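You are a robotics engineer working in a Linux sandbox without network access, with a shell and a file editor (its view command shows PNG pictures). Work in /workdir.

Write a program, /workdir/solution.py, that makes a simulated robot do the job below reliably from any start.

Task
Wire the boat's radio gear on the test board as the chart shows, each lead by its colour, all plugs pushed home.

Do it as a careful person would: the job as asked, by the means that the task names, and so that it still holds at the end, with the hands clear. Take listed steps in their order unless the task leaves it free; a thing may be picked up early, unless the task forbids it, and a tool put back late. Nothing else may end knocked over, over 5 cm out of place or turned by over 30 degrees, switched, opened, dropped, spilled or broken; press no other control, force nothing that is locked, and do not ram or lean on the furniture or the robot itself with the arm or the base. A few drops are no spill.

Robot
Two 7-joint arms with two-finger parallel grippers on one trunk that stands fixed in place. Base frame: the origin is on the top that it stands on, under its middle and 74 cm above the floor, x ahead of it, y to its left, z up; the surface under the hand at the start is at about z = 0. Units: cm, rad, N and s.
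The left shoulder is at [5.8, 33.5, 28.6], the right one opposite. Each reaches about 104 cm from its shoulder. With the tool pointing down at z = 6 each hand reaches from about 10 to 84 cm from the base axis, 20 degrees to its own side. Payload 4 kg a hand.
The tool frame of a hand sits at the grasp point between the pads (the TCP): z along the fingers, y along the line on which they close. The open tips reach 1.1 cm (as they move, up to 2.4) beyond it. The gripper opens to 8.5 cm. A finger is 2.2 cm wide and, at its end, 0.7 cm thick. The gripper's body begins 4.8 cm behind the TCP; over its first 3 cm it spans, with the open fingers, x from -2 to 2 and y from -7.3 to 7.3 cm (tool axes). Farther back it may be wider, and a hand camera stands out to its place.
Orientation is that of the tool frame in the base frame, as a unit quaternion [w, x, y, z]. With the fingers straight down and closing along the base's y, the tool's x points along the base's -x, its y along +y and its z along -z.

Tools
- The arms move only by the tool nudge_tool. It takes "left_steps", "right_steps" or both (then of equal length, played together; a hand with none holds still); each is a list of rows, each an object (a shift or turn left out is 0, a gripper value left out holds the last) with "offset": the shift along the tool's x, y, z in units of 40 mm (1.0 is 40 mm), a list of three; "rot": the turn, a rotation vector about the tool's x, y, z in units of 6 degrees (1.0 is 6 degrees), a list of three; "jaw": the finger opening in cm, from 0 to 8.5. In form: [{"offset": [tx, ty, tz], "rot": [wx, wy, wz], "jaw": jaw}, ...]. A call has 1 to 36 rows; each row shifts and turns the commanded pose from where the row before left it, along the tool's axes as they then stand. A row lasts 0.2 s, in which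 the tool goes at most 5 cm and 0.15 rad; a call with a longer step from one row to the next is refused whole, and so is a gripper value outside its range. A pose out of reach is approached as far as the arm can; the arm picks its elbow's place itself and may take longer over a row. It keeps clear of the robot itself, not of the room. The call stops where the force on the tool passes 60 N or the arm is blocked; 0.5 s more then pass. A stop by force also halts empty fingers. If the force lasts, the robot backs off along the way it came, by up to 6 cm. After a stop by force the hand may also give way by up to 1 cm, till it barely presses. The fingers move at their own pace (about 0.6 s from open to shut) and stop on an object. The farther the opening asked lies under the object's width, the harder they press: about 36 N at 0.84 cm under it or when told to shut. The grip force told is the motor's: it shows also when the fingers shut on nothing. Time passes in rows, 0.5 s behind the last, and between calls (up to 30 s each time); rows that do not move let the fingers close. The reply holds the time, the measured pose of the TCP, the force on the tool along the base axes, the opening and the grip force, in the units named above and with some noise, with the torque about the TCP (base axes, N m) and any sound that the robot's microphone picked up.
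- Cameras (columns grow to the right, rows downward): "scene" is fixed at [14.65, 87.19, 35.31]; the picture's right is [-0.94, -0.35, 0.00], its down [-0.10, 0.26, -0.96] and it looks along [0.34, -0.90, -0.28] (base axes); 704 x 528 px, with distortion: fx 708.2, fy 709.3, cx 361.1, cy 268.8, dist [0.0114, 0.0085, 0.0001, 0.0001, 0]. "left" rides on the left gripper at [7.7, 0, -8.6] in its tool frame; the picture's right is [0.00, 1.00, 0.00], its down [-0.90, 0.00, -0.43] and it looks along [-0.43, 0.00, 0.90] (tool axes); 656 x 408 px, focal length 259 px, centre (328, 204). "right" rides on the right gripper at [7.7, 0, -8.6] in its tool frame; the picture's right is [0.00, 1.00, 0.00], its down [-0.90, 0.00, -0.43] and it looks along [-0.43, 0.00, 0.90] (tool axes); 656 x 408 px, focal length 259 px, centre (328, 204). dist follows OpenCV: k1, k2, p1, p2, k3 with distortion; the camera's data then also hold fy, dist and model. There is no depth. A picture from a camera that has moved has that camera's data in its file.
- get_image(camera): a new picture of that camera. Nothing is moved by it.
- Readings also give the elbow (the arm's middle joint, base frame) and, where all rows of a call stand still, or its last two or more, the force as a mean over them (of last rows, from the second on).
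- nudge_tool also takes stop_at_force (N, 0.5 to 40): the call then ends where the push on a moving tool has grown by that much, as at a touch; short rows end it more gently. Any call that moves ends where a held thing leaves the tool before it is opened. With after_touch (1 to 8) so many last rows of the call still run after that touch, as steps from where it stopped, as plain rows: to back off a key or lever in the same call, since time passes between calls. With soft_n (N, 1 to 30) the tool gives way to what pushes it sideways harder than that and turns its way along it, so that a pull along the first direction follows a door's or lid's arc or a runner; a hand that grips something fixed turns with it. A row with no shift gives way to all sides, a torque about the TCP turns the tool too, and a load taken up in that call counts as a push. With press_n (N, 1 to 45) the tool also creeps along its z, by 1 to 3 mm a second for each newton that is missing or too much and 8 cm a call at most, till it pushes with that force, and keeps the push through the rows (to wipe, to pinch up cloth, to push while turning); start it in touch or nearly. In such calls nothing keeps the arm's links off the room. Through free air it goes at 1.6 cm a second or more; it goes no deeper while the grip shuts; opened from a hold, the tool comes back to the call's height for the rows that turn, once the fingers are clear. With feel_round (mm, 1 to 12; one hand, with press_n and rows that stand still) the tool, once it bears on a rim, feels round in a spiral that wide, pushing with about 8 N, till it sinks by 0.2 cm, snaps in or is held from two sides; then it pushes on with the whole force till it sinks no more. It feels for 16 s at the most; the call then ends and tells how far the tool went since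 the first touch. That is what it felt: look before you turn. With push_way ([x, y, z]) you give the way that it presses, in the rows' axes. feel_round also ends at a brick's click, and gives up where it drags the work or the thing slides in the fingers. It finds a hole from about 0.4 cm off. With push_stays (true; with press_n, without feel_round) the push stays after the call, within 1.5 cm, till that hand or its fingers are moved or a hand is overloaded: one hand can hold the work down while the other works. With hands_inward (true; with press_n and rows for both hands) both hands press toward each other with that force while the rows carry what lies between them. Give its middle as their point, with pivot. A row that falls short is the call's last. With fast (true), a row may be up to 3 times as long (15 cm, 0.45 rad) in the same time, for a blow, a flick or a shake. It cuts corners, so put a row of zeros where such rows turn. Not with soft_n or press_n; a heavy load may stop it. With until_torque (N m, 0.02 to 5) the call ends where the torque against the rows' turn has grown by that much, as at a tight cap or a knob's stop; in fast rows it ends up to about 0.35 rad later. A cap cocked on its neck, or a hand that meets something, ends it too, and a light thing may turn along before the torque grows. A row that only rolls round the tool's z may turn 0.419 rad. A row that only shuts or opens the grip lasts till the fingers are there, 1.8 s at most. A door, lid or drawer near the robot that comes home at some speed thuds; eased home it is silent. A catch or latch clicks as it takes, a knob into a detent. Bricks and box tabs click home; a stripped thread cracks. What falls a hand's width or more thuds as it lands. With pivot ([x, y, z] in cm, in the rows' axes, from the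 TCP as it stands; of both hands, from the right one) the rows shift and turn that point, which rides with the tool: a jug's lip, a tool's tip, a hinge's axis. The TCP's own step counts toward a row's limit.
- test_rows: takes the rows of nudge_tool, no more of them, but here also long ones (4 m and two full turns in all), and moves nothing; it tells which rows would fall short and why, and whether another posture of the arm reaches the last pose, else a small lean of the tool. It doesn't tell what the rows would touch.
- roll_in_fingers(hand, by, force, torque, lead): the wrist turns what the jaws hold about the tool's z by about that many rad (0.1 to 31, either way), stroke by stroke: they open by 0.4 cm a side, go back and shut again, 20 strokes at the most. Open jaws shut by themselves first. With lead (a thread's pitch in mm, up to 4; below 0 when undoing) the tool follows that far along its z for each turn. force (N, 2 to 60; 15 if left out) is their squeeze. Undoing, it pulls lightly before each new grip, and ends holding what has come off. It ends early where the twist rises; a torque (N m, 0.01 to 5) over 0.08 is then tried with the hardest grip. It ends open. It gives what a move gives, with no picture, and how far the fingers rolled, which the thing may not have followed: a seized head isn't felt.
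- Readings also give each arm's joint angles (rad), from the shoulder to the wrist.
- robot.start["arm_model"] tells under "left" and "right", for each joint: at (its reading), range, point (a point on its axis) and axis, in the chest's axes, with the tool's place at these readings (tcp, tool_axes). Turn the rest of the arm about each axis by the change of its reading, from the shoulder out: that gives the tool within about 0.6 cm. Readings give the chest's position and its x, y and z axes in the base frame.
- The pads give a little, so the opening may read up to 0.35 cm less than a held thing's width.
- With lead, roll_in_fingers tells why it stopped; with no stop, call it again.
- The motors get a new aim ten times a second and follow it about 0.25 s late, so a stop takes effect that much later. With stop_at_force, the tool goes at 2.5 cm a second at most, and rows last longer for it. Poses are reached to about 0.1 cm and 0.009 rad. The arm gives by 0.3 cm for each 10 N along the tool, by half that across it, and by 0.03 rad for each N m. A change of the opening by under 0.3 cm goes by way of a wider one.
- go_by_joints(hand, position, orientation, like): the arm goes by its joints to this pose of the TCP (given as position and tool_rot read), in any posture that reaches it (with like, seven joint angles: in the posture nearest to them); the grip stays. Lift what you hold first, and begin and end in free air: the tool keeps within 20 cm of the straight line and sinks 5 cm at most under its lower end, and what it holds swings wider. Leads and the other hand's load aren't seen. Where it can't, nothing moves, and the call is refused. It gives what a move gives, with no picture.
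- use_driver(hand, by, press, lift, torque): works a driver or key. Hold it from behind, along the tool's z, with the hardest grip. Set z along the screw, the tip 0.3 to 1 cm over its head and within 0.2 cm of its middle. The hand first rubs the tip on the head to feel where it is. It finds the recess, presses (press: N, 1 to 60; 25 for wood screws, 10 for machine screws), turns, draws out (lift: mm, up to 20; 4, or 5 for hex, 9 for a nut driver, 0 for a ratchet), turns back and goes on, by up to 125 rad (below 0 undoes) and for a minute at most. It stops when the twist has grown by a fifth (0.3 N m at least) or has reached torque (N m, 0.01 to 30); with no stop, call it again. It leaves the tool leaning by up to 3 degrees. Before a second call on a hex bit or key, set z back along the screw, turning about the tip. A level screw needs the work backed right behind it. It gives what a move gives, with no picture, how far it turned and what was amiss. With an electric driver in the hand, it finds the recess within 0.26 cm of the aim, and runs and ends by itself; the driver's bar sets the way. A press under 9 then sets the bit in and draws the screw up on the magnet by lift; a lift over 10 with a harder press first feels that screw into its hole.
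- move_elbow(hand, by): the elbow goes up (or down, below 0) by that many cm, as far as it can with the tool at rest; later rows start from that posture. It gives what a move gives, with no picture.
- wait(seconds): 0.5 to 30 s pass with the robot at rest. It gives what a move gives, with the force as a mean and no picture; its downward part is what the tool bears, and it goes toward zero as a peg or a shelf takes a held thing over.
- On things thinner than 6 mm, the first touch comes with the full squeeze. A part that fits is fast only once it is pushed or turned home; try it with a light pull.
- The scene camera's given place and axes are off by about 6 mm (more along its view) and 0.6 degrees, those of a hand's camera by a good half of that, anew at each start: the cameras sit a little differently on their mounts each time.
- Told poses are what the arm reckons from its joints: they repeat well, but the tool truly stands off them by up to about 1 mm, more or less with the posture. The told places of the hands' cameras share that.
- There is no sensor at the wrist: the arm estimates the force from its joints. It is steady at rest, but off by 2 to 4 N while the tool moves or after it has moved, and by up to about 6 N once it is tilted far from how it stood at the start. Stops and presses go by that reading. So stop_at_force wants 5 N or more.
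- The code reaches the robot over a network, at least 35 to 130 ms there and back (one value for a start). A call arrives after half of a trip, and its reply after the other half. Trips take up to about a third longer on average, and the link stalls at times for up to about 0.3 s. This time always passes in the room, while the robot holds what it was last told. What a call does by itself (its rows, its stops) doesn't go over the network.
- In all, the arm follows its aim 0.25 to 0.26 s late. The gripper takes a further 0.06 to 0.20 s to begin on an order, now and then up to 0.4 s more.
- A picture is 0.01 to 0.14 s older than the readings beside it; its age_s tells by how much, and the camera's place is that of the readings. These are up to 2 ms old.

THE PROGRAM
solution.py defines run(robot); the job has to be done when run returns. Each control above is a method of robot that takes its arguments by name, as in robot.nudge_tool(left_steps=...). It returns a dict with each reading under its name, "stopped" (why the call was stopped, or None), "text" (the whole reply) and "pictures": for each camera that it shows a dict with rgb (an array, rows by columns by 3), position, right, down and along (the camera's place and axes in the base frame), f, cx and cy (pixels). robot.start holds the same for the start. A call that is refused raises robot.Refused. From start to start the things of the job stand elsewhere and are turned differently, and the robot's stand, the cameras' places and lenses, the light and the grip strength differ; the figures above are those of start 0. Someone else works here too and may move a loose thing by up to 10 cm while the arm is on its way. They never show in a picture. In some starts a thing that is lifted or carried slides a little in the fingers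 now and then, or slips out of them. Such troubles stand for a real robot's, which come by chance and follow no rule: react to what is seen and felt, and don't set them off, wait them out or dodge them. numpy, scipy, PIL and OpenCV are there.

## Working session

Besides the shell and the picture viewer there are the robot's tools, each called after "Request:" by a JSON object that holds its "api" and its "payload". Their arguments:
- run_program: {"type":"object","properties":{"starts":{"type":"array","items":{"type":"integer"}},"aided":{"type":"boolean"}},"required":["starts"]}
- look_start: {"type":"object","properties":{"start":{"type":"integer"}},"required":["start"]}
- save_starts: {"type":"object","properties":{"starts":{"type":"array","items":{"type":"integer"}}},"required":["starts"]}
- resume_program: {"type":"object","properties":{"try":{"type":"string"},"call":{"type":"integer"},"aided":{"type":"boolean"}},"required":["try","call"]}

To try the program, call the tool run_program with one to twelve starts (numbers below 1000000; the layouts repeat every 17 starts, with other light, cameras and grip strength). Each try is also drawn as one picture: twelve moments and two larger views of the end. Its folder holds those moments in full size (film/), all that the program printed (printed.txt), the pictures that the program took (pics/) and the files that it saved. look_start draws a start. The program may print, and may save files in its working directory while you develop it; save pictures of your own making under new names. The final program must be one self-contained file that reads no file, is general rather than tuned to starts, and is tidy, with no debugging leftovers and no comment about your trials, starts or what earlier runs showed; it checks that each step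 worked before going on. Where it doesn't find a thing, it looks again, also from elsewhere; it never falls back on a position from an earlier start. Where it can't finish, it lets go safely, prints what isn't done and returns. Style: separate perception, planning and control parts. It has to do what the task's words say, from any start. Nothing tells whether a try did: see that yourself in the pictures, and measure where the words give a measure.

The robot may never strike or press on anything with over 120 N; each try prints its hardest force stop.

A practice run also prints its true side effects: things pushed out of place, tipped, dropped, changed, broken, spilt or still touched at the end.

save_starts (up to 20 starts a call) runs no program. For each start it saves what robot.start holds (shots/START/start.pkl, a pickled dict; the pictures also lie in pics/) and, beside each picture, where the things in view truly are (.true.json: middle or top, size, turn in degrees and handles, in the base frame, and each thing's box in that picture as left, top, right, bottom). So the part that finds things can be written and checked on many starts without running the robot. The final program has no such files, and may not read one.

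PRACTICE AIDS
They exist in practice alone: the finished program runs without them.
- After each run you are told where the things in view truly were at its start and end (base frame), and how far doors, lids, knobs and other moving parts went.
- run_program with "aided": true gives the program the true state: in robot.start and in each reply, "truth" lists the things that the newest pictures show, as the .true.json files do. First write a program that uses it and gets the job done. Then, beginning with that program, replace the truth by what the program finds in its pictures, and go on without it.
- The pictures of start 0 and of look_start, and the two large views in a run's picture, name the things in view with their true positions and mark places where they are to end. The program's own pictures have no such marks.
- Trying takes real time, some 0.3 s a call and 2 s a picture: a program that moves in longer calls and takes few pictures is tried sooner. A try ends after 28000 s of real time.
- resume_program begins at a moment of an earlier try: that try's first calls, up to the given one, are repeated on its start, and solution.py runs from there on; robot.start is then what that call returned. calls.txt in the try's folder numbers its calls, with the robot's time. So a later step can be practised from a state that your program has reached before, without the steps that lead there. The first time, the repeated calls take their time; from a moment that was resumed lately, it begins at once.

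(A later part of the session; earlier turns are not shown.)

```bash
cd /workdir && sed -n 1,480p solution.py
```

```text
"""Wire the boat's radio gear on the test board as the chart shows.

The hand cameras find the sockets, read the chart and measure each plug.  One hand at a time takes
a plug from above and pushes it into its socket until it snaps, in an order that keeps the cords
from tangling.  Every step begins with a fresh look, and at the end each plug is seen to be home.

Lengths are in cm, angles in degrees and forces in N.
"""
import functools
import itertools
from dataclasses import dataclass

import cv2
import numpy as np
from scipy import ndimage
from scipy.optimize import least_squares
from scipy.spatial import KDTree
from scipy.spatial.transform import Rotation

# ======================================================================================
# Sizes of the gear and of the robot
# ======================================================================================

COLOURS = ("red", "yellow", "white", "blue")
BLACK, SHADE, GREEN, VISIBLE = 4, 5, 6, 7       # further layers of a picture's colour map

# A plug's frame is in the middle of its body, with x along the pin.
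BODY = np.array([1.3, 0.7, 0.7])                # half sizes
BODY_ROUNDING = 0.17
BOOT_END = -2.3
PIN_LENGTH = {"red": 0.95, "yellow": 0.95, "white": 1.4, "blue": 1.4}
CORD_LENGTH = {"red": 28.0, "yellow": 28.0, "white": 30.0, "blue": 28.0}

# The board's frame is on the table under the motor's socket, with x into the sockets.
SOCKET_HEIGHT = 3.0
BOARD_TOP = 1.5
BOARD_ENDS = (-29.0, 34.5)
UNIT_TOP = 4.85
BATTERY_MIDDLE = 26.0
SOCKETS = {                                     # place along the board, radius of the hole
    ("BATTERY", "OUT"): (23.0, 0.3),
    ("CONTROLLER", "BATT"): (15.0, 0.3),
    ("CONTROLLER", "MOTOR"): (11.5, 0.3),
    ("CONTROLLER", "SIGNAL"): (8.0, 0.2),
    ("MOTOR", "IN"): (0.0, 0.3),
    ("RECEIVER", "CH1"): (-7.7, 0.2),
    ("RECEIVER", "CH2"): (-11.0, 0.2),
    ("RECEIVER", "CH3"): (-14.3, 0.2),
    ("SERVO", "IN"): (-21.8, 0.2),
}

# A hand's frame is at the TCP, with x ahead and z up when the fingers point down.
HAND_TO_TOOL = np.diag([-1.0, 1.0, -1.0])
CAMERA_ON_HAND = np.array([-7.7, 0.0, 8.6])
CAMERA_AXIS = np.array([0.43, 0.0, -0.903])
WRIST_ON_HAND = np.array([0.0, 0.0, 31.0])
FINGER_REACH = 2.35                             # beyond the TCP, when nearly shut
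FINGER_HALF_WIDTH = 1.1
JAW_WIDE, JAW_AJAR, JAW_SHUT = 8.5, 2.2, 0.0


# ======================================================================================
# Geometry
# ======================================================================================

@dataclass(frozen=True, eq=False)
class Pose:
    """A frame: its origin and its axes (as columns) in the parent frame."""
    place: np.ndarray
    axes: np.ndarray

    def __call__(self, points):
        return self.place + np.asarray(points, float) @ self.axes.T

    def __matmul__(self, other):
        return Pose(self(other.place), self.axes @ other.axes)

    def local(self, points):
        return (np.asarray(points, float) - self.place) @ self.axes

    def inverse(self):
        return Pose(-self.place @ self.axes, self.axes.T)

    def shifted(self, by):
        return Pose(self.place + by, self.axes)

    def at_height(self, z):
        return self.shifted([0, 0, z - self.place[2]])

    @property
    def angles(self):
        """Yaw, pitch (nose up) and roll."""
        return Rotation.from_matrix(self.axes).as_euler("ZYX", degrees=True) * [1, -1, 1]


def pose(place=(0, 0, 0), yaw=0.0, pitch=0.0, roll=0.0):
    turn = Rotation.from_euler("ZYX", [yaw, -pitch, roll], degrees=True)
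    return Pose(np.array(place, float), turn.as_matrix())


def small_move(values):
    """The pose made of a shift and a rotation vector (rad)."""
    return Pose(np.array(values[:3], float), Rotation.from_rotvec(values[3:6]).as_matrix())


def unit(vectors):
    return vectors / (np.linalg.norm(vectors, axis=-1, keepdims=True) + 1e-9)


def ramp(values, low, high):
    return np.clip((values - low) / (high - low), 0, 1)


def lattice(xs, ys, zs):
    return np.stack(np.meshgrid(xs, ys, zs, indexing="ij"), axis=-1).astype(float)


def nearest(places, points):
    """For each place, the distance as seen from above to the nearest of some points."""
    if not len(points):
        return np.full(len(places), np.inf)
    return KDTree(np.asarray(points)[:, :2]).query(places)[0]


def wrapped(angle, middle=0.0):
    return (angle - middle + 180) % 360 - 180 + middle


@dataclass(frozen=True, eq=False)
class Plug:
    colour: str
    pose: Pose

    @property
    def tip(self):
        return self.pose([BODY[0] + PIN_LENGTH[self.colour], 0, 0])

    def distance(self, frame):
        return np.linalg.norm(self.pose.place - frame.place)


def socket_mouth(socket):
    return np.array([0.0, SOCKETS[socket][0], SOCKET_HEIGHT])


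def seat_pose(board, socket):
    """The pose of a plug that is home in this socket."""
    return board @ pose(socket_mouth(socket) - [BODY[0], 0, 0])


# ======================================================================================
# Perception: pictures
# ======================================================================================

class View:
    """A picture of a hand camera, with the hand's pose and the correction of the camera's mount."""

    def __init__(self, picture, hand, mount):
        left, _, right = np.linalg.svd(np.transpose([picture[k] for k in ("right", "down", "along")]))
        self.told = Pose(np.array(picture["position"], float), left @ right)
        self.camera = self.told @ mount
        self.hand = hand
        self.rgb = np.asarray(picture["rgb"], np.float32)
        self.focal = picture["f"]
        self.centre = np.array([picture["cx"], picture["cy"]]) - 0.5

    def project(self, points):
        seen = self.camera.local(points)
        return seen[..., :2] / np.maximum(seen[..., 2:], 0.1) * self.focal + self.centre

    def rays(self, pixels):
        flat = (np.asarray(pixels, float) - self.centre) / self.focal
        return np.concatenate([flat, np.ones_like(flat[..., :1])], axis=-1) @ self.camera.axes.T

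    def on_level(self, pixels, height):
        rays = self.rays(pixels)
        return self.camera.place + rays * (height - self.camera.place[2]) / rays[..., 2:]

    def sample(self, image, points):
        """The values that an image of this view has where these points appear."""
        pixels = self.project(points).astype(np.float32)
        table = pixels.reshape(len(pixels), -1, 2)
        values = cv2.remap(image, table, None, cv2.INTER_LINEAR)
        return values.reshape(pixels.shape[:-1] + image.shape[2:])

    def colours_at(self, points):
        return np.concatenate([self.sample(half, points) for half in self._layers], axis=-1)

    def layer(self, index):
        return self._layers[index // 4][..., index % 4]

    def _layers(self):
        visible = self._past_open_fingers()[..., None]
        layers = np.dstack([colour_map(self.rgb) * visible, visible]).astype(np.float32)
        return layers[..., :4].copy(), layers[..., 4:].copy()

    def _past_open_fingers(self):
        visible = np.ones(self.rgb.shape[:2], np.float32)
        parts = [lattice((-2.2, 2.2), (-7.3, 7.3), (4.6, 8))]
        for side in (-1, 1):
            parts.append(lattice((-1.3, 1.3), (4.1 * side, 5.7 * side), (-1.25, 3)))
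            parts.append(lattice((-2.1, 2.1), (3.6 * side, 7.5 * side), (2.0, 8)))
        for part in parts:
            corners = self.project(self.hand(part.reshape(-1, 3))).astype(np.int32)
            cv2.fillConvexPoly(visible, cv2.convexHull(corners), 0)
        return visible


def colour_map(rgb):
    """How much each pixel is red, yellow, white, blue, black, shaded and green.

    Colours are judged against the bare wood nearby, which cancels exposure, cast and glare.
    """
    light = np.log(cv2.GaussianBlur(rgb, (0, 0), 0.7) + 8)
    light -= np.median(light[:len(light) // 2:3, ::3].reshape(-1, 3), axis=0)
    for reach in (12, 4):
        r, g, b = np.moveaxis(light, 2, 0)
        wood = (abs(r - g) < 0.11) & (abs(b - g) < 0.16) & (g > -0.7) & (g < 0.3)
        sums = np.dstack([light * wood[..., None], wood.astype(np.float32)])
        sums = cv2.resize(sums, None, fx=0.25, fy=0.25, interpolation=cv2.INTER_AREA)
        sums = cv2.resize(cv2.GaussianBlur(sums, (0, 0), reach), light.shape[1::-1])
        light -= sums[..., :3] / (sums[..., 3:] + 0.01)
    r, g, b = np.moveaxis(light, 2, 0)
    red = ramp(r - g, 0.12, 0.45)
    green = ramp(g - r, 0.3, 0.5) * ramp(2 * g - r - b, 0.2, 0.35)
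    yellow = ramp(2 * g - r - b + 0.5 * np.minimum(g, 0.4), 0.14, 0.5) * ramp(r - b, -0.05, 0.1)
    blue = ramp(b - r, 0.5, 0.9) * ramp(b, -0.9, -0.5) * (1 - green)
    white = ramp(b, 0.1, 0.5) * ramp(b - r, 0.05, 0.2) * (1 - blue)
    plain = (1 - red) * (1 - blue) * (1 - green)
    black = ramp(-r, 0.4, 0.9) * ramp(b - r, 0.0, 0.2) * plain
    shade = ramp(-r, 0.1, 0.6) * plain
    return np.dstack([red, yellow, white, blue, black, shade, green])


# ======================================================================================
# Perception: the board
# ======================================================================================

def rough_board(view):
    """The board's pose from the foot of the green battery's front face, or None."""
    green = (view.layer(GREEN) > 0.5).astype(np.uint8)
    outlines, _ = cv2.findContours(green, cv2.RETR_EXTERNAL, cv2.CHAIN_APPROX_NONE)
    for outline in sorted(outlines, key=cv2.contourArea, reverse=True):
        if cv2.contourArea(outline) < 600:
            break
        points = view.on_level(outline[:, 0], BOARD_TOP) * [1, 1, 0]
        frames = [pose(yaw=yaw) for yaw in np.arange(-40, 40, 0.5)]
        frame = min(frames, key=lambda f: np.ptp(np.percentile(f.local(points)[:, 0], [2, 25])))
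        points = frame.local(points)
        front = np.percentile(points[:, 0], 14)
        foot = points[points[:, 0] < front + 0.5, 1]
        if 11 < np.ptp(foot) < 17:
            return frame @ pose([front, (foot.min() + foot.max()) / 2 - BATTERY_MIDDLE, 0])
    return None


def find_socket(view, board, socket, search):
    """The pixel of an empty socket (a dark hole in a grey ring) near its expected place, or None."""
    step, radius = 0.02, SOCKETS[socket][1]
    mouth = socket_mouth(socket)
    sight = mouth - board.local(view.camera.place)
    if unit(sight)[0] < 0.22 or view.colours_at(board([mouth]))[0, VISIBLE] < 0.5:
        return None
    inner, outer = round((radius + 0.22) / step), round(search / step)
    span = np.arange(-inner - outer, inner + outer + 1) * step
    face = view.sample(view.rgb, board(mouth + lattice([0], span, span)[0])).min(axis=2)
    distance = np.hypot(*np.mgrid[-inner:inner + 1, -inner:inner + 1]) * step
    scores = []
    for casing in (0.1, 0.5, 1.0):
        ring = np.select([distance < radius, distance < radius + 0.1], [0, 1], casing)
        ring = cv2.GaussianBlur(ring.astype(np.float32), (0, 0), 2.4, sigmaY=2.2)
        scores.append(cv2.matchTemplate(face, ring, cv2.TM_CCOEFF_NORMED))
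    scores = np.max(scores, axis=0)
    offset = np.array(np.unravel_index(scores.argmax(), scores.shape)) - outer
    if scores.max() < 0.7 or abs(offset).max() == outer:
        return None
    return view.project(board(mouth + [0, *offset * step]))


def calibrate(views, rough):
    """Solve for the camera's mount and the board's pose from the sockets in several views.

    Gives (mount, board), or None if too few sockets agree.
    """
    leeway = np.array([0.4, 0.4, 0.5, 0.007, 0.007, 0.007, 3.0, 3.0, 0.1, 0.003, 0.001, 0.1])

    def apply(values):
        for view in views:
            view.camera = view.told @ small_move(values[:6])
        return rough @ small_move(values[6:])

    def misfit(values):
        board = apply(values)
        errors = [view.project(board(socket_mouth(socket))) - pixel for view, socket, pixel in sightings]
        return np.concatenate([np.ravel(errors) / 0.4, values / leeway / 2])

    def sight(values, search):
        board = apply(values)
        return [(view, socket, pixel) for view in views for socket in SOCKETS
                if (pixel := find_socket(view, board, socket, search)) is not None]

    guesses = [np.array([0] * 6 + [x, y] + [0] * 4, float) for x in (0, -0.9, 0.9, -1.8, 1.8) for y in (0, -1.2, 1.2)]
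    values = max(guesses, key=lambda guess: len(sight(guess, 1.1)))
    for search in (1.3, 0.9, 0.4):
        sightings = sight(values, search)
        if len(sightings) < 5:
            return None
        for loss in ("soft_l1", "cauchy"):
            values = least_squares(misfit, values, loss=loss, x_scale=leeway).x
    errors = np.linalg.norm(misfit(values)[:-12].reshape(-1, 2), axis=1)
    agreeing = [view for (view, _, _), error in zip(sightings, errors) if error < 3]
    if len(agreeing) < 10 or len(set(agreeing)) < 4:
        return None
    return small_move(values[:6]), apply(values)


# ======================================================================================
# Perception: the chart
# ======================================================================================

CHART_STAND = pose([9.5, 0, 0], pitch=-29)      # about where the chart leans, in the board's frame
CHART_PIXEL = 0.1
BOX_WIDTH = 12.4
BOX_ASIDE = 13.3                                # from the name of a lead to the boxes at its ends
PORT_BELOW = 2.3                                # from a unit's name to the name of its socket


@functools.cache
def lettering(text):
    """Pictures of a line of bold capitals in the middle of a box, in all likely sizes."""
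    ink, end = np.zeros((90, 700), np.uint8), 0
    for letter in text:
        cv2.putText(ink, letter, (end + 10, 70), cv2.FONT_HERSHEY_SIMPLEX, 2, 255, 7)
        end += {" ": 17, "T": 36}.get(letter, cv2.getTextSize(letter, cv2.FONT_HERSHEY_SIMPLEX, 2, 1)[0][0])
    x, y, width, height = cv2.boundingRect(ink)
    ink, pictures = ink[y:y + height, x:x + width].astype(np.float32), []
    for tall, stretch in itertools.product(np.geomspace(0.95, 2.2, 28), (1.15, 1.28)):
        size = round(tall * stretch * width / height / CHART_PIXEL), round(tall / CHART_PIXEL)
        spare = round(BOX_WIDTH / CHART_PIXEL) - size[0]
        if spare >= 0:
            line = cv2.resize(ink, size, interpolation=cv2.INTER_AREA)
            pictures.append(strokes(np.pad(line, ((2, 2), (spare // 2, spare - spare // 2))), 1.2))
    return pictures


def strokes(ink, blur):
    """Smoothed ink in which the upright strokes stand out over rules and bars."""
    return cv2.GaussianBlur(ink, (0, 0), blur) - 0.7 * cv2.blur(ink, (21, 1))


def match_text(ink, text):
    """How well a line of text matches the ink at best, and the row and column of its middle there."""
    matches = []
    for line in lettering(text):
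        _, score, _, (column, row) = cv2.minMaxLoc(cv2.matchTemplate(ink, line, cv2.TM_CCOEFF_NORMED))
        matches.append((score, row + len(line) // 2, column + line.shape[1] // 2))
    return max(matches)


def read_box(ink, row, column):
    """The socket that a box of the chart names, or None if it is in doubt."""
    size = round((BOX_WIDTH + 2.4) / CHART_PIXEL), round(3.4 / CHART_PIXEL)
    lines = [cv2.getRectSubPix(ink, size, (column, row + below / CHART_PIXEL)) for below in (0, PORT_BELOW)]
    ranking = sorted((sum(match_text(*pair)[0] for pair in zip(lines, socket)), socket) for socket in SOCKETS)
    (second, _), (first, socket) = ranking[-2:]
    return socket if first > max(1.1, second + 0.02) else None


def read_chart(view, board):
    """The colour of the lead that the chart gives to each socket, or None if it is not legible."""
    sheet = lattice([0], np.arange(44, -34, -CHART_PIXEL), np.arange(34, 0, -CHART_PIXEL))[0].swapaxes(0, 1)
    grey = view.sample(view.rgb, (board @ CHART_STAND)(sheet)).mean(axis=2) + 5
    ink = strokes(1 - grey / cv2.morphologyEx(grey, cv2.MORPH_CLOSE, np.ones((15, 15))), 0.7)
    wiring = {}
    for colour in COLOURS:
        score, row, column = match_text(ink, f"{colour.upper()} LEAD")
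        if score < 0.5:
            return None
        for side in (-1, 1):
            wiring[read_box(ink, row, column + side * BOX_ASIDE / CHART_PIXEL)] = colour
    return wiring if None not in wiring and len(wiring) == 2 * len(COLOURS) else None


# ======================================================================================
# Perception: plugs and cords
# ======================================================================================

def body_edge_samples():
    """Points along the edges of a plug's body, and the normals of the two faces at each."""
    core, samples = BODY - BODY_ROUNDING, []
    for along, first, second in ((0, 1, 2), (1, 2, 0), (2, 0, 1)):
        for one, other in itertools.product((-1, 1), repeat=2):
            faces = one * np.eye(3)[first], other * np.eye(3)[second]
            for share in np.linspace(-0.9, 0.9, 10 if along == 0 else 5):
                samples.append(((faces[0] + faces[1] + share * np.eye(3)[along]) * core, *faces))
    return np.moveaxis(np.array(samples), 1, 0)


EDGE_POINTS, EDGE_FACE_A, EDGE_FACE_B = body_edge_samples()
TOP_EDGE, FOOT_EDGE, BOOT_EDGE = range(3)
EDGE_TRUST = [1.0, 0.3, 1.0]
SWELL = [0.02, 0, 0]
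LOOSE_RESTRAINT = [0.05, 0.05, 0.1, 0.25, 0.15, 0.05, 1.0, 0.3, 1.0]    # on shifts, turns and swellings
GRIPPED_RESTRAINT = [0.3, 0.5, 0.3, 5.0, 0.4, 5.0, 1.0, 1.0, 1.0]
SEATED_RESTRAINT = [0.05, 1.0, 5.0, 0.1, 3.0, 1.0, 1.0, 1.0, 1.0]


def plug_outline(plug, view):
    """Points on the outlines of body and boot (plug frame), their outward normals and their kinds.

    The upright faces of a white plug take the wood's colour, so they don't count as body.
    """
    eye = plug.pose.local(view.camera.place)
    sight = unit(eye - EDGE_POINTS)
    facing_a, facing_b = ((face * sight).sum(axis=1) > 0 for face in (EDGE_FACE_A, EDGE_FACE_B))
    lit_a, lit_b = ((face @ plug.pose.axes[2] > 0.4) | (face[:, 0] < 0) | (plug.colour != "white")
                    for face in (EDGE_FACE_A, EDGE_FACE_B))
    shown_a, shown_b = facing_a & lit_a, facing_b & lit_b
    inner = np.where(shown_a[:, None], EDGE_FACE_A, EDGE_FACE_B)
    outer = EDGE_FACE_A + EDGE_FACE_B - inner
    normals = unit(np.cross(np.cross(inner, outer), sight))
    bulge = np.where((facing_a & facing_b)[:, None], 0.5 * inner + 0.87 * outer, normals)
    kinds = np.where(inner @ plug.pose.axes[2] > 0.4, TOP_EDGE, FOOT_EDGE)
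    on_outline = (shown_a != shown_b) & ((inner[:, 0] >= 0) | (abs(EDGE_POINTS[:, 1]) > 0.4))
    outline = list(zip(*(part[on_outline] for part in (EDGE_POINTS + BODY_ROUNDING * bulge, normals, kinds))))
    across, upward = unit(np.cross([1, 0, 0], eye)), unit(eye * [0, 1, 1])
    for side in (-1, 1):
        for x in np.linspace(-2.15, -1.55, 4):
            radius = np.interp(x, [BOOT_END, -BODY[0]], [0.25, 0.41])
            outline.append(([x, 0, 0] + side * radius * across, side * across, BOOT_EDGE))
        for spread in (0.03, 0.08):
            end = [BOOT_END + 0.04 * (plug.colour != "white"), 0, 0] + 0.21 * upward + side * spread * across
            outline.append((end, unit(np.cross(across, eye - end)), BOOT_EDGE))
    return (np.array(part) for part in zip(*outline))


def other_colours(colours, colour):
    return colours[..., :len(COLOURS)].sum(axis=-1) - colours[..., COLOURS.index(colour)]


def measure_outline(plug, view, search):
    """For each outline point: its motion with the pose, the edge's offset and clarity, and if it is in sight."""
    points, normals, kinds = plug_outline(plug, view)
    steps = np.linspace(-search, search, 25)
    colours = view.colours_at(plug.pose(points[:, None] + normals[:, None] * steps[:, None]))
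    profiles = colours[np.arange(len(points)), :, np.where(kinds == BOOT_EDGE, BLACK, COLOURS.index(plug.colour))]
    falls = np.maximum(-np.diff(profiles, axis=1), 0)
    middles = (steps[1:] + steps[:-1]) / 2
    peaks = middles[ndimage.gaussian_filter1d(falls, 1.5, axis=1).argmax(axis=1)]
    falls *= abs(middles - peaks[:, None]) < 0.2
    contrast = falls.sum(axis=1)
    offsets = falls @ middles / (contrast + 1e-6)
    hidden = 1 - colours[..., VISIBLE] + other_colours(colours, plug.colour) * (abs(steps) < 0.2)
    motion = np.column_stack([normals, np.cross(points, normals), np.eye(3)[kinds]])
    return motion, offsets, ramp(contrast, 0.25, 0.6), hidden.max(axis=1) < 0.75


def fit_plug(plug, views, restraint=None):
    """Fit a plug's pose to its outlines.  Gives the plug and the share of the outline that fits.

    Each kind of edge may seem swollen or shrunk.  A restraint draws the plug toward the pose that
    it is expected in; without one it is drawn only toward lying level.
    """
    expected, swelling = restraint and plug.pose, np.zeros(3)
    restraint = np.diag(restraint or LOOSE_RESTRAINT)
    for search in (0.7, 0.7, 0.6, 0.5, 0.4, 0.3, 0.3, 0.25, 0.25, 0.25):
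        measured = zip(*(measure_outline(plug, view, search) for view in views))
        motion, offsets, clarity, in_sight = (np.concatenate(part) for part in measured)
        clarity *= in_sight
        drawn = plug.pose.inverse() @ (expected or pose(plug.pose.place, plug.pose.angles[0]))
        drawn = [*drawn.place, *Rotation.from_matrix(drawn.axes).as_rotvec(), *SWELL]
        change = np.concatenate([np.zeros(6), swelling])
        for scale in (search, search / 3, search / 6):
            weights = np.sqrt(clarity * (motion[:, 6:] @ EDGE_TRUST) / (1 + ((offsets - motion @ change) / scale) ** 2))
            change = np.linalg.lstsq(np.vstack([motion * weights[:, None], restraint]),
                                     np.concatenate([offsets * weights, restraint @ drawn]), rcond=None)[0]
        moved = plug.pose @ small_move(change)
        quarter_turns = round(moved.angles[2] / 90)
        plug, swelling = Plug(plug.colour, moved @ pose(roll=-90 * quarter_turns)), change[6:]
```

```bash
cd /workdir && sed -n 481,960p solution.py
```

```text
    return plug, clarity @ (abs(offsets - motion @ change) < 0.1) / max(in_sight.sum(), 0.7 * len(in_sight))


def seen_colours(views, points):
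    """The colours at points in space, as a mean over the views that show them."""
    total = sum(view.colours_at(points) for view in views)
    return total / np.maximum(total[..., VISIBLE:], 0.5)


def likeness(colour, poses, views):
    """How much each pose looks like a plug: a coloured body on its own, a dark boot, then cord."""
    def colours(points):
        return seen_colours(views, np.array([each(points.reshape(-1, 3)) for each in poses]))

    own = COLOURS.index(colour)
    body = colours(lattice(np.linspace(-1, 1, 5), (-0.45, -0.15, 0.15, 0.45), [0.5])).mean(axis=1)
    body = body[:, own] / np.maximum(1 - 0.8 * other_colours(body, colour), 0.55)
    flanks = colours(lattice((-1.9, -0.9, 0, 0.7), (-1.4, 1.4), [0]))[..., own].mean(axis=1)
    boot = colours(lattice((-1.7, -1.85, -2.0), [0], [0.1])).mean(axis=1)
    cord = colours(lattice((-2.8, -3.2, 3.0, 3.5), (-0.3, 0, 0.3), [0]))[..., own].reshape(-1, 2, 2, 3)
    behind, ahead = cord.max(axis=3).mean(axis=2).T
    return 1.5 * body - 0.5 - flanks + 0.4 * (boot[:, SHADE] - boot[:, own]) + 0.4 * behind - 0.3 * ahead


def overlap(one, other):
    """Whether two finds claim the same body or the same boot."""
    spots = [[0, 0, 0], [BOOT_END + 0.5, 0, 0]]
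    bodies, boots = np.linalg.norm(one.pose(spots) - other.pose(spots), axis=1)
    return bodies < 1.2 or (boots < 1.3 and one.colour == other.colour)


def find_plugs(views, board, xs, ys, colours, least_score):
    """The plugs of these colours within a rectangle of the board's frame, the likeliest first."""
    step = 0.2
    grid = board(lattice(np.arange(*xs, step), np.arange(*ys, step), np.arange(1.2, 5.3, 0.8)))
    levels = [seen_colours(views, grid[:, :, k])[..., :len(COLOURS)] for k in range(grid.shape[2])]
    found = []
    for colour in colours:
        solid = np.stack([level[..., COLOURS.index(colour)] for level in levels], axis=2)
        solid = ndimage.gaussian_filter(solid ** 2, (0.55 / step, 0.55 / step, 0), mode="constant")
        solid *= 1 - 0.01 * np.arange(len(levels))
        best = solid.max(axis=2)
        peaks = np.argwhere((best == ndimage.maximum_filter(best, 9)) & (best > 0.17))
        for i, j in sorted(peaks, key=lambda peak: -best[tuple(peak)])[:10]:
            middle = grid[i, j, solid[i, j].argmax()] - [0, 0, 0.5]
            guesses = [pose(middle, yaw) @ pose([x, 0, 0]) for yaw in range(0, 360, 10) for x in (-0.6, 0, 0.6)]
            scores = likeness(colour, guesses, views)
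            if scores.max() < min(0.4, least_score - 0.9):
                continue
            plug, fit = fit_plug(Plug(colour, guesses[scores.argmax()]), views)
            score = likeness(colour, [plug.pose], views)[0] + fit
            if score > least_score and -0.3 < plug.pose.place[2] < 7:
                found.append((score, plug))
    plugs = []
    for _, plug in sorted(found, key=lambda entry: -entry[0]):
        if not any(overlap(plug, other) for other in plugs):
            plugs.append(plug)
    return plugs


def find_clutter(views, board, xs, ys, step):
    """Points on the cords and plugs within a rectangle of the board's frame, and their layers."""
    heights = np.arange(-1.5, 7.0, 0.25)
    grid = board(lattice(np.arange(*xs, step), np.arange(*ys, step), heights))
    agreement, witnesses, filled = 0, 0, 1
    for view in views:
        colours = view.colours_at(grid)
        agreement = agreement + colours[..., :BLACK + 1]
        witnesses = witnesses + colours[..., VISIBLE]
        filled = np.minimum(filled, colours[..., :BLACK + 1].sum(axis=-1) + 1 - colours[..., VISIBLE])
    solid = agreement * (filled / np.maximum(witnesses, 2))[..., None]
    solid *= (heights[:, None] < 3.8) | (agreement > 0.75 * len(views))
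    points, layers = [], []
    for layer in range(BLACK + 1):
        middle = ndimage.gaussian_filter(solid[..., layer] ** 2, (0.7, 0.7, 3), mode="constant").argmax(axis=2)
        i, j = np.nonzero((solid[..., layer].max(axis=2) > 0.55) & (abs(heights[middle] - 2.6) < 3.2))
        points.append(grid[i, j, middle[i, j]])
        layers.append(np.full(len(i), layer))
    return np.concatenate(points), np.concatenate(layers)


def follow_cord(plug, points):
    """Poses along the cord behind a plug, a cm apart, as far as these points of its colour show it."""
    trail = [pose(plug.pose([BOOT_END, 0, 0]), plug.pose.angles[0])]
    while len(trail) < 10:
        options = []
        for bend in range(-24, 25, 6):
            ahead = trail[-1] @ pose(yaw=bend) @ pose([-1, 0, 0])
            near = points[np.linalg.norm((points - ahead.place) * [1, 1, 0.2], axis=1) < 0.35]
            options.append((len(near) - abs(bend) / 10, ahead, near))
        support, ahead, near = max(options, key=lambda option: option[0])
        if support < 3:
            break
        trail.append(ahead.at_height(np.median(near[:, 2])))
    return trail


def upper_cords(view, middle, colours):
    """Which of two cords is on top at each of their crossings round a pose on the table, from back to front.

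    A crossing shows as a short break in the lower cord that is filled by the upper one.
    """
    step = 0.08
    span = np.arange(-10, 10, step)
    seen = view.colours_at(middle(lattice(span, span, [0.45])[:, :, 0]))
    masks = {colour: ndimage.binary_opening(seen[..., COLOURS.index(colour)] > 0.35) for colour in colours}
    crossings = []
    for upper, lower in itertools.permutations(colours):
        pieces, count = ndimage.label(masks[lower])
        pieces_near = sum(ndimage.distance_transform_edt(pieces != k) * step < 1.2
                          for k in range(1, count + 1) if np.sum(pieces == k) * step ** 2 > 0.4)
        breaks, count = ndimage.label((pieces_near > 1) & masks[upper])
        crossings += [(np.nonzero(breaks == k)[0].mean(), upper) for k in range(1, count + 1)]
    return [upper for _, upper in sorted(crossings)]


def measure_held(plug, view):
    """The plug as it sits in the fingers, or None if it has slid too far to be pushed in well."""
    seen, fit = fit_plug(plug, [view], GRIPPED_RESTRAINT)
    slide = plug.pose.inverse() @ seen.pose
    size = max(np.linalg.norm(slide.place) / 0.55, abs(slide.angles[1]) / 11)
    if size > 1 or fit < (0.15 if plug.colour == "white" else 0.5):
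        return None
    share = 0.5 + 0.5 * ramp(size, 0.25, 0.5)   # a small slide may as well be an error of this picture
    return Plug(plug.colour, plug.pose @ pose(slide.place * [share, 1, share], pitch=slide.angles[1] * share))


def is_home(colour, seat, views, widest_gap):
    """Whether a plug of this colour is seen right up against its socket."""
    guesses = [Plug(colour, seat @ pose([-gap, 0, 0])) for gap in (0, 0.6, 1.2)]
    seen, fit = max((fit_plug(guess, views, SEATED_RESTRAINT) for guess in guesses), key=lambda result: result[1])
    front_corners = seat.local(seen.pose(lattice([BODY[0]], (-BODY[1], BODY[1]), [0])))
    return fit > 0.4 and BODY[0] - front_corners[..., 0].min() < widest_gap


# ======================================================================================
# Planning: which plug next, and where to
# ======================================================================================

def loop_clearance(places, sockets, length):
    """How far places of the board's frame are outside the loop that a lead makes between its sockets."""
    one, other = (SOCKETS[socket][0] for socket in sockets)
    radius = abs(one - other) / 2
    legs = BODY[0] - BOOT_END + 1 + (length - np.pi * radius) / 2
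    return np.hypot(np.minimum(places[..., 0] + legs, 0), places[..., 1] - (one + other) / 2) - radius


def dragged(places, socket, length):
    """Where plugs at these places are pulled to when their lead's other plug is taken to this socket."""
    bend = np.array([-0.4 * length, SOCKETS[socket][0]])
    distances = np.linalg.norm(places - bend, axis=-1, keepdims=True)
    return bend + unit(places - bend) * np.minimum(distances, 0.8 * length)


def enclosure(left, right, places, margin=3.0):
    """How much places are within, or by a margin beside, the U of a loose lead with its plugs at the other two."""
    x, y = places[..., 0], places[..., 1]
    return (ramp(left[..., 1] + margin - y, -1, 1) * ramp(y - right[..., 1] + margin, -1, 1)
            * ramp(np.maximum(left[..., 0], right[..., 0]) + margin - x, -2, 0)
            * ramp(x - (left[..., 0] + right[..., 0]) / 2, -18, -14))


class Layout:
    """The leads as seen from above in the board's frame, and the next move that keeps them untangled.

    A plug that is lifted out of another lead's loop links the two cords.  So the leads are wired
    one after the other, and plugs that lie where an earlier lead's loop will be, or would be dragged
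    into it by their own cord, are first laid aside.
    """

    TANGLE = 4.0                                # the cost of a likely tangle
    MOVE = 0.5                                  # the cost of laying a plug aside

    def __init__(self, board, wiring, seated, loose, clutter, spots, history):
        self.board, self.seated, self.spots, self.history = board, frozenset(seated), spots, history
        self.clutter, self.layers = clutter
        self.sockets, self.ends = {}, {}
        for colour in COLOURS:
            self.sockets[colour] = [socket for socket in SOCKETS if wiring.get(socket) == colour]
            plugs = sorted((plug for plug in loose if plug.colour == colour),
                           key=lambda plug: board.local(plug.pose([BOOT_END, 0, 0]))[1])
            for socket in self.sockets[colour]:
                if socket in seated or plugs:
                    self.ends[socket] = Plug(colour, seat_pose(board, socket)) if socket in seated else plugs.pop()
        self.spot_costs = {colour: self.rate_spots(colour) for colour in COLOURS}

    def rate_spots(self, colour):
        """The cost of laying a lead's plug on each spot: by other leads, far back or where it has been before."""
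        others = self.board.local(self.clutter[(self.layers != COLOURS.index(colour)) & (self.layers != BLACK)])
        shunned = [self.place(plug) for plug in self.history if plug.colour == colour]
        return (2 * ramp(nearest(self.spots - [0.5, 0], others), 4.5, 1) + 2 * self.enclosed(colour, self.spots)
                + 0.02 * abs(self.spots[:, 0] + 7) + 0.5 * ramp(nearest(self.spots, shunned), 3, 1))

    def place(self, plug):
        return self.board.local(plug.pose.place)[:2]

    def loose_ends(self, colour):
        return [socket for socket in self.sockets[colour] if socket in self.ends and socket not in self.seated]

    def loose_leads(self):
        return [colour for colour in COLOURS if len(self.loose_ends(colour)) == 2]

    def half_wired(self, colour):
        return sum(socket in self.seated for socket in self.sockets[colour]) == 1

    def end_places(self, colour):
        """Where a lead's left and right plugs are, or None unless both are known."""
        if all(socket in self.ends for socket in self.sockets[colour]):
            return [self.place(self.ends[socket]) for socket in self.sockets[colour]]
        return None

    def enclosed(self, colour, places):
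        """How much places are within the loose leads of other colours."""
        return sum(enclosure(*self.end_places(other), places) for other in self.loose_leads() if other != colour)

    def strangers(self, colour):
        """Where the loose plugs of the other leads are."""
        return [self.place(self.ends[end]) for other in COLOURS if other != colour for end in self.loose_ends(other)]

    def pinned(self, colour):
        """How much other leads lie across a loose lead."""
        return sum(enclosure(*self.end_places(colour), place, margin=0.5) for place in self.strangers(colour))

    def snagged(self, plug):
        """Whether the cord of a half-wired lead lies across a plug or just behind it."""
        layers = [k for k, colour in enumerate(COLOURS) if colour != plug.colour and self.half_wired(colour)]
        x, y, _ = plug.pose.local(self.clutter[np.isin(self.layers, layers)]).T
        return np.sum((x > BOOT_END - 4) & (x < BODY[0]) & (abs(y) < 1.2)) > 2

    def reluctance(self, plug):
        """The cost of going for a plug that has given trouble, or may lie under another lead."""
        here = self.place(plug)
        earlier = [self.place(each) for each in self.history if each.colour == plug.colour]
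        failures = sum(np.linalg.norm(place - here) < 2 for place in earlier)
        trouble = 0.8 * max(0, failures - 1) + 0.4 * max(0, len(earlier) - 5)
        return trouble + 0.3 * self.enclosed(plug.colour, here) + 3 * self.snagged(plug)

    def awkwardness(self, colour, left, right):
        """How badly a lead would lie with its plugs at these places."""
        span = left - right
        narrow = ramp(span[..., 1], 7.5, 2)
        crossed = ramp(span[..., 1], 3.8, 2.5)
        skewed = ramp(abs(span[..., 0]), 4, 12)
        stretched = ramp(np.linalg.norm(span, axis=-1) / CORD_LENGTH[colour], 0.6, 1.0)
        over_plugs = sum(enclosure(left, right, place) for place in self.strangers(colour))
        return narrow + 1.5 * crossed + 0.3 * skewed + stretched + over_plugs

    def clearance(self, places, colour):
        return loop_clearance(places, self.sockets[colour], CORD_LENGTH[colour])

    def link_cost(self, *colours):
        """The cost of linking two leads: the farther apart their sockets are, the harder the cords pull."""
        lefts, rights = zip(*([SOCKETS[socket][0] for socket in self.sockets[colour]] for colour in colours))
        return self.TANGLE * max(1, (max(rights) - min(lefts)) / 3.5)

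    def end_risk(self, socket, places, earlier, safe, unsafe):
        """The cost of a lead's end lying at these places, or being dragged from them, in other leads' loops."""
        colour = self.ends[socket].colour
        other_end = next(each for each in self.sockets[colour] if each != socket)
        later = places if other_end in self.seated else dragged(places, other_end, CORD_LENGTH[colour])
        clearances = {other: self.clearance(np.array([places, later]), other).min(axis=0) for other in earlier}
        return np.max([self.link_cost(colour, other) * ramp(clearance, safe, unsafe)
                       for other, clearance in clearances.items()], axis=0)

    def leading_move(self, colour, goals):
        """Of the goals for a lead's ends, the (socket, goal) to begin with: the one that spreads the ends."""
        def spread(socket):
            outward = 1 if socket == self.sockets[colour][0] else -1
            plug = self.ends[socket]
            return outward * (goals[socket][1] - self.place(plug)[1]) - 10 * self.reluctance(plug)

        socket = max(goals, key=spread)
        return socket, goals[socket]

    def make_way(self, colour, earlier):
        """The cost of keeping a lead out of these other leads' loops, and the spots for the ends that must move."""
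        loose = self.loose_ends(colour)
        risks = [self.end_risk(socket, self.place(self.ends[socket]), earlier, 3.4, 2.2) for socket in loose]
        if len(loose) < 2 or not any(risks):
            return sum(risks), {}
        places, costs = [], []
        for socket, risk in zip(loose, risks):
            here = self.place(self.ends[socket])
            cost = self.MOVE + self.reluctance(self.ends[socket]) + self.spot_costs[colour]
            cost += np.interp(np.linalg.norm(self.spots - here, axis=1), (0, 16, 80), (0, 0.5, 10))
            cost += self.end_risk(socket, self.spots, earlier, 5, 3)
            places.append(np.vstack([here, self.spots]))
            costs.append(np.concatenate([[risk], cost]))
        left, right = places[0][:, None], places[1][None]
        astride = np.any([self.clearance((left + right) / 2, other) < 0 for other in earlier], axis=0)
        tangle = self.awkwardness(colour, left, right) + astride + self.pinned(colour)
        tangle[0, 0] = 0
        total = costs[0][:, None] + costs[1][None] + self.TANGLE * tangle
        choice = np.unravel_index(total.argmin(), total.shape)
        return total.min(), {socket: self.spots[k - 1] for socket, k in zip(loose, choice) if k}

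    def next_step(self):
        """The plug to move, the pose that it is to get, and its socket unless it is only laid aside."""
        make_way = functools.cache(self.make_way)
        options = []
        for order in itertools.permutations(colour for colour in COLOURS if self.loose_ends(colour)):
            first = order[0]
            ways = {colour: make_way(colour, frozenset(order[:k])) for k, colour in enumerate(order) if k}
            in_the_way = [colour for colour in ways if ways[colour][1] and make_way(colour, frozenset([first]))[1]]
            if in_the_way:
                socket, spot = self.leading_move(in_the_way[0], ways[in_the_way[0]][1])
                step = self.ends[socket], self.board @ pose([*spot, BODY[2]]), None
            else:
                socket, _ = self.leading_move(first, {each: socket_mouth(each) for each in self.loose_ends(first)})
                step = self.ends[socket], seat_pose(self.board, socket), socket
            cost = sum(cost for cost, _ in ways.values()) + self.reluctance(step[0])
            options.append((cost - 0.4 * self.half_wired(first) + (self.end_places(first) is None), step))
        return min(options, key=lambda option: option[0])[1] if options else None

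    def neighbours(self):
        """The loose ends of two leads that lie next to each other, as (left, right), for each such pair."""
        leads = sorted(self.loose_leads(), key=lambda colour: -sum(self.end_places(colour))[1])
        return [(self.sockets[left][1], self.sockets[right][0]) for left, right in zip(leads, leads[1:])]

    def step_beside(self, end, other, side):
        """The step that lays one plug to that side of another."""
        x, y = min(self.place(self.ends[end])[0], -6), self.place(self.ends[other])[1] + 3.8 * side
        return self.ends[end], self.board @ pose([x, y, BODY[2]]), None

    def resting_spots(self, plug, near):
        """Poses in which a plug that was taken up may be laid down near a place, the best first."""
        cost = self.spot_costs[plug.colour] + 0.12 * np.linalg.norm(self.spots - self.board.local(near)[:2], axis=1)
        if self.end_places(plug.colour):
            ends = [self.spots if self.ends[socket] is plug else self.place(self.ends[socket])
                    for socket in self.sockets[plug.colour]]
            cost += 2 * self.awkwardness(plug.colour, *ends)
        return [self.board @ pose([*self.spots[k], BODY[2]]) for k in np.argsort(cost)]


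# ======================================================================================
# Planning: how to take a plug
# ======================================================================================

FIRM_HOLDS = (-0.3, 0.05, -0.8)                 # places along a plug where it can be held to push it
LOOSE_HOLDS = (-1.7, 1.2, -2.7, 2.6)            # places that serve only to draw it into the open
GRIP_DEPTHS = (0.55, 0.2)                       # of the finger tips under the plug's axis


@dataclass(frozen=True, eq=False)
class Grip:
    hand: Pose
    along: float                                # where it holds the lead, from the plug's middle
    opening: float
    retreat: float                              # how far to draw the plug back before lifting it

    @property
    def firm(self):
        return self.along in FIRM_HOLDS


def grip_pose(spot, reverse, lean, depth=GRIP_DEPTHS[0]):
    """The hand's pose for holding a spot of a lead by its sides, with the finger tips off the table."""
    yaw, pitch, _ = spot.angles
    pitch = 0 if abs(pitch) < 2.5 else np.clip(pitch, -25, 20)
    hand = pose(spot.place, yaw, pitch) @ pose(yaw=180 * reverse, pitch=lean) @ pose([0, 0, FINGER_REACH - depth])
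    lowest = hand(lattice((-FINGER_HALF_WIDTH, FINGER_HALF_WIDTH), [0], [-FINGER_REACH]))[..., 2].min()
    return hand.shifted([0, 0, max(0.0, 0.12 - lowest)])


def hits_gear(hand, opening, board, seats):
    """Whether the fingers would meet the board, its units or a plug that is seated in them."""
    across = np.outer((-1, 1), opening / 2 + np.array([0, 0.6, 1.3])).ravel()
    fingers = hand(lattice((-FINGER_HALF_WIDTH, 0, FINGER_HALF_WIDTH), across,
                           np.arange(-FINGER_REACH, 3, 0.6)).reshape(-1, 3))
    x, y, z = board.local(fingers).T
    if np.any((x > -0.15) & (y > BOARD_ENDS[0]) & (y < BOARD_ENDS[1]) & (z < UNIT_TOP)):
        return True
    return any((abs(seat.local(fingers) + [0.5, 0, 0]) < [1.85, 0.75, 0.8]).all(axis=1).any() for seat in seats)


def crowding(hand, opening, points):
    """How much clutter the fingers would trap between them, press down or push aside."""
    x, y, z = hand.local(points).T
    over_tips, outward = z + FINGER_REACH + 0.25, abs(y) - opening / 2
    harm = np.select([outward < 0.45, outward < 0.8, (outward < 1.4) & (over_tips > 0.9)], [1, 0.5, 0.15])
    return 0.05 * harm[(over_tips > 0) & (abs(x) < FINGER_HALF_WIDTH + 0.1)].sum()


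def plan_grips(plug, reverse, lean, clutter, board, seats):
    """Ways to take a plug, each with its cost.

    Where something lies over or against the plug, the cheapest way holds its boot or cord instead,
    so that it can be drawn out and laid in the open.
    """
    points, layers = clutter
    coloured = layers == COLOURS.index(plug.colour)
    trail = follow_cord(plug, points[coloured])
    x, y, z = plug.pose.local(points).T
    own = (coloured | (layers == BLACK)) & (x > BOOT_END - 0.6) & (x < 1.7) & (abs(y) < 1.1) & (z < 1.6)
    own |= (x > 1) & (x < 3) & (abs(y) < 0.4) & (z < 0.5)
    for spot in trail:
        own |= coloured & (abs(spot.local(points)) < [0.9, 0.55, 1.5]).all(axis=1)
    overhead = x[~own & (abs(y) < 0.5) & (z > 0) & (x < 3.2)]

    spots = [(along, plug.pose @ pose([along, 0, 0])) for along in FIRM_HOLDS + LOOSE_HOLDS]
    spots += [(BOOT_END - k, trail[k]) for k in range(2, len(trail) - 1)]
    options = []
    for along, spot in spots:
        on_body = abs(along) < BODY[0] + FINGER_HALF_WIDTH
        for depth, opening in itertools.product(GRIP_DEPTHS, (JAW_AJAR, 1.9)) if on_body else [(0.8, 1.4)]:
            hand = grip_pose(spot, reverse, lean, depth)
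            if hits_gear(hand, opening, board, seats):
                continue
            retreat = 3.8 - overhead[overhead > along].min(initial=3.8)
            backward = -spot.axes[:, 0] * [1, 1, 0]
            while retreat > 0 and hits_gear(hand.shifted(backward * retreat), opening, board, seats):
                retreat -= 0.5
            cost = crowding(hand, opening, points[~own]) + 0.1 * abs(along - FIRM_HOLDS[0])
            cost += 0.1 * (along != FIRM_HOLDS[0]) + 0.8 * (along not in FIRM_HOLDS)
            cost += 0.25 * (depth == GRIP_DEPTHS[1]) + 0.15 * (opening != JAW_AJAR)
            options.append((cost, Grip(hand, along, opening, max(retreat, 0))))
    return options


# ======================================================================================
# Control: one arm
# ======================================================================================

class Setback(Exception):
    """A step did not work out; the job goes on from a fresh look."""


class Arm:
    """Moves one hand, and keeps its commanded pose, its readings and its camera's calibration."""

    EASY_POSTURE = [-0.9, 0.33, -1.45, 1.73, 0.34, 1.38, 2.52]      # elbow up and a little outward
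    WRIST_RANGE = (26.5, 69.0)                                      # distance from the shoulder

    def __init__(self, robot, name):
        self.robot, self.name = robot, name
        self.side = 1 if name == "left" else -1
        start = robot.start
        chest = Pose(np.array(start["chest position"]), np.transpose(start["chest axes"]))
        self.shoulder = chest(start["arm_model"][name]["point"][1])
        self.reply = start
        self.aim = self.hand
        self.snaps = self.pops = 0              # of plugs going home and coming out, as heard so far
        self.missed = []                        # hand poses that the arm has fallen short of
        self.mount = pose()
        self.board = None                       # the board's pose as this arm reckons it

    def reading(self, what):
        return self.reply[f"{self.name}_{what}"]

    @property
    def hand(self):
        w, x, y, z = self.reading("tool_rot")
        return Pose(np.array(self.reading("position"), float),
                    Rotation.from_quat([x, y, z, w]).as_matrix() @ HAND_TO_TOOL)

    @property
    def holding(self):
        return self.reading("grasp_force") > 3 and self.reading("grip_width") > 0.1

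    def look(self):
        picture = self.robot.get_image(camera=self.name)["pictures"][self.name]
        return View(picture, self.hand, self.mount)

    def yaw_of(self, hand):
        """A hand pose's yaw, counted the way round that this arm's last joint can turn."""
        return wrapped(hand.angles[0], 70 * self.side)

    def strain(self, hand):
        """Below 0 where a hand pose is within the arm's reach and twist, and like none that it has missed."""
        wrist = hand(WRIST_ON_HAND) - self.shoulder
        distance = np.linalg.norm(wrist)
        twist = self.side * (np.degrees(np.arctan2(wrist[1], wrist[0])) - self.yaw_of(hand))
        misses = [2 for missed in self.missed if np.linalg.norm((hand.place - missed.place) * [1, 1, 0.25]) < 2
                  and abs(wrapped(hand.angles - missed.angles)).max() < 8]
        return max(self.WRIST_RANGE[0] - distance, distance - self.WRIST_RANGE[1], (twist - 30) / 5, *misses)

    def within_reach(self, hand):
        """A hand pose moved level toward or away from the shoulder, as far as is needed to reach it."""
        wrist = hand(WRIST_ON_HAND) - self.shoulder
        distance = np.linalg.norm(wrist)
```

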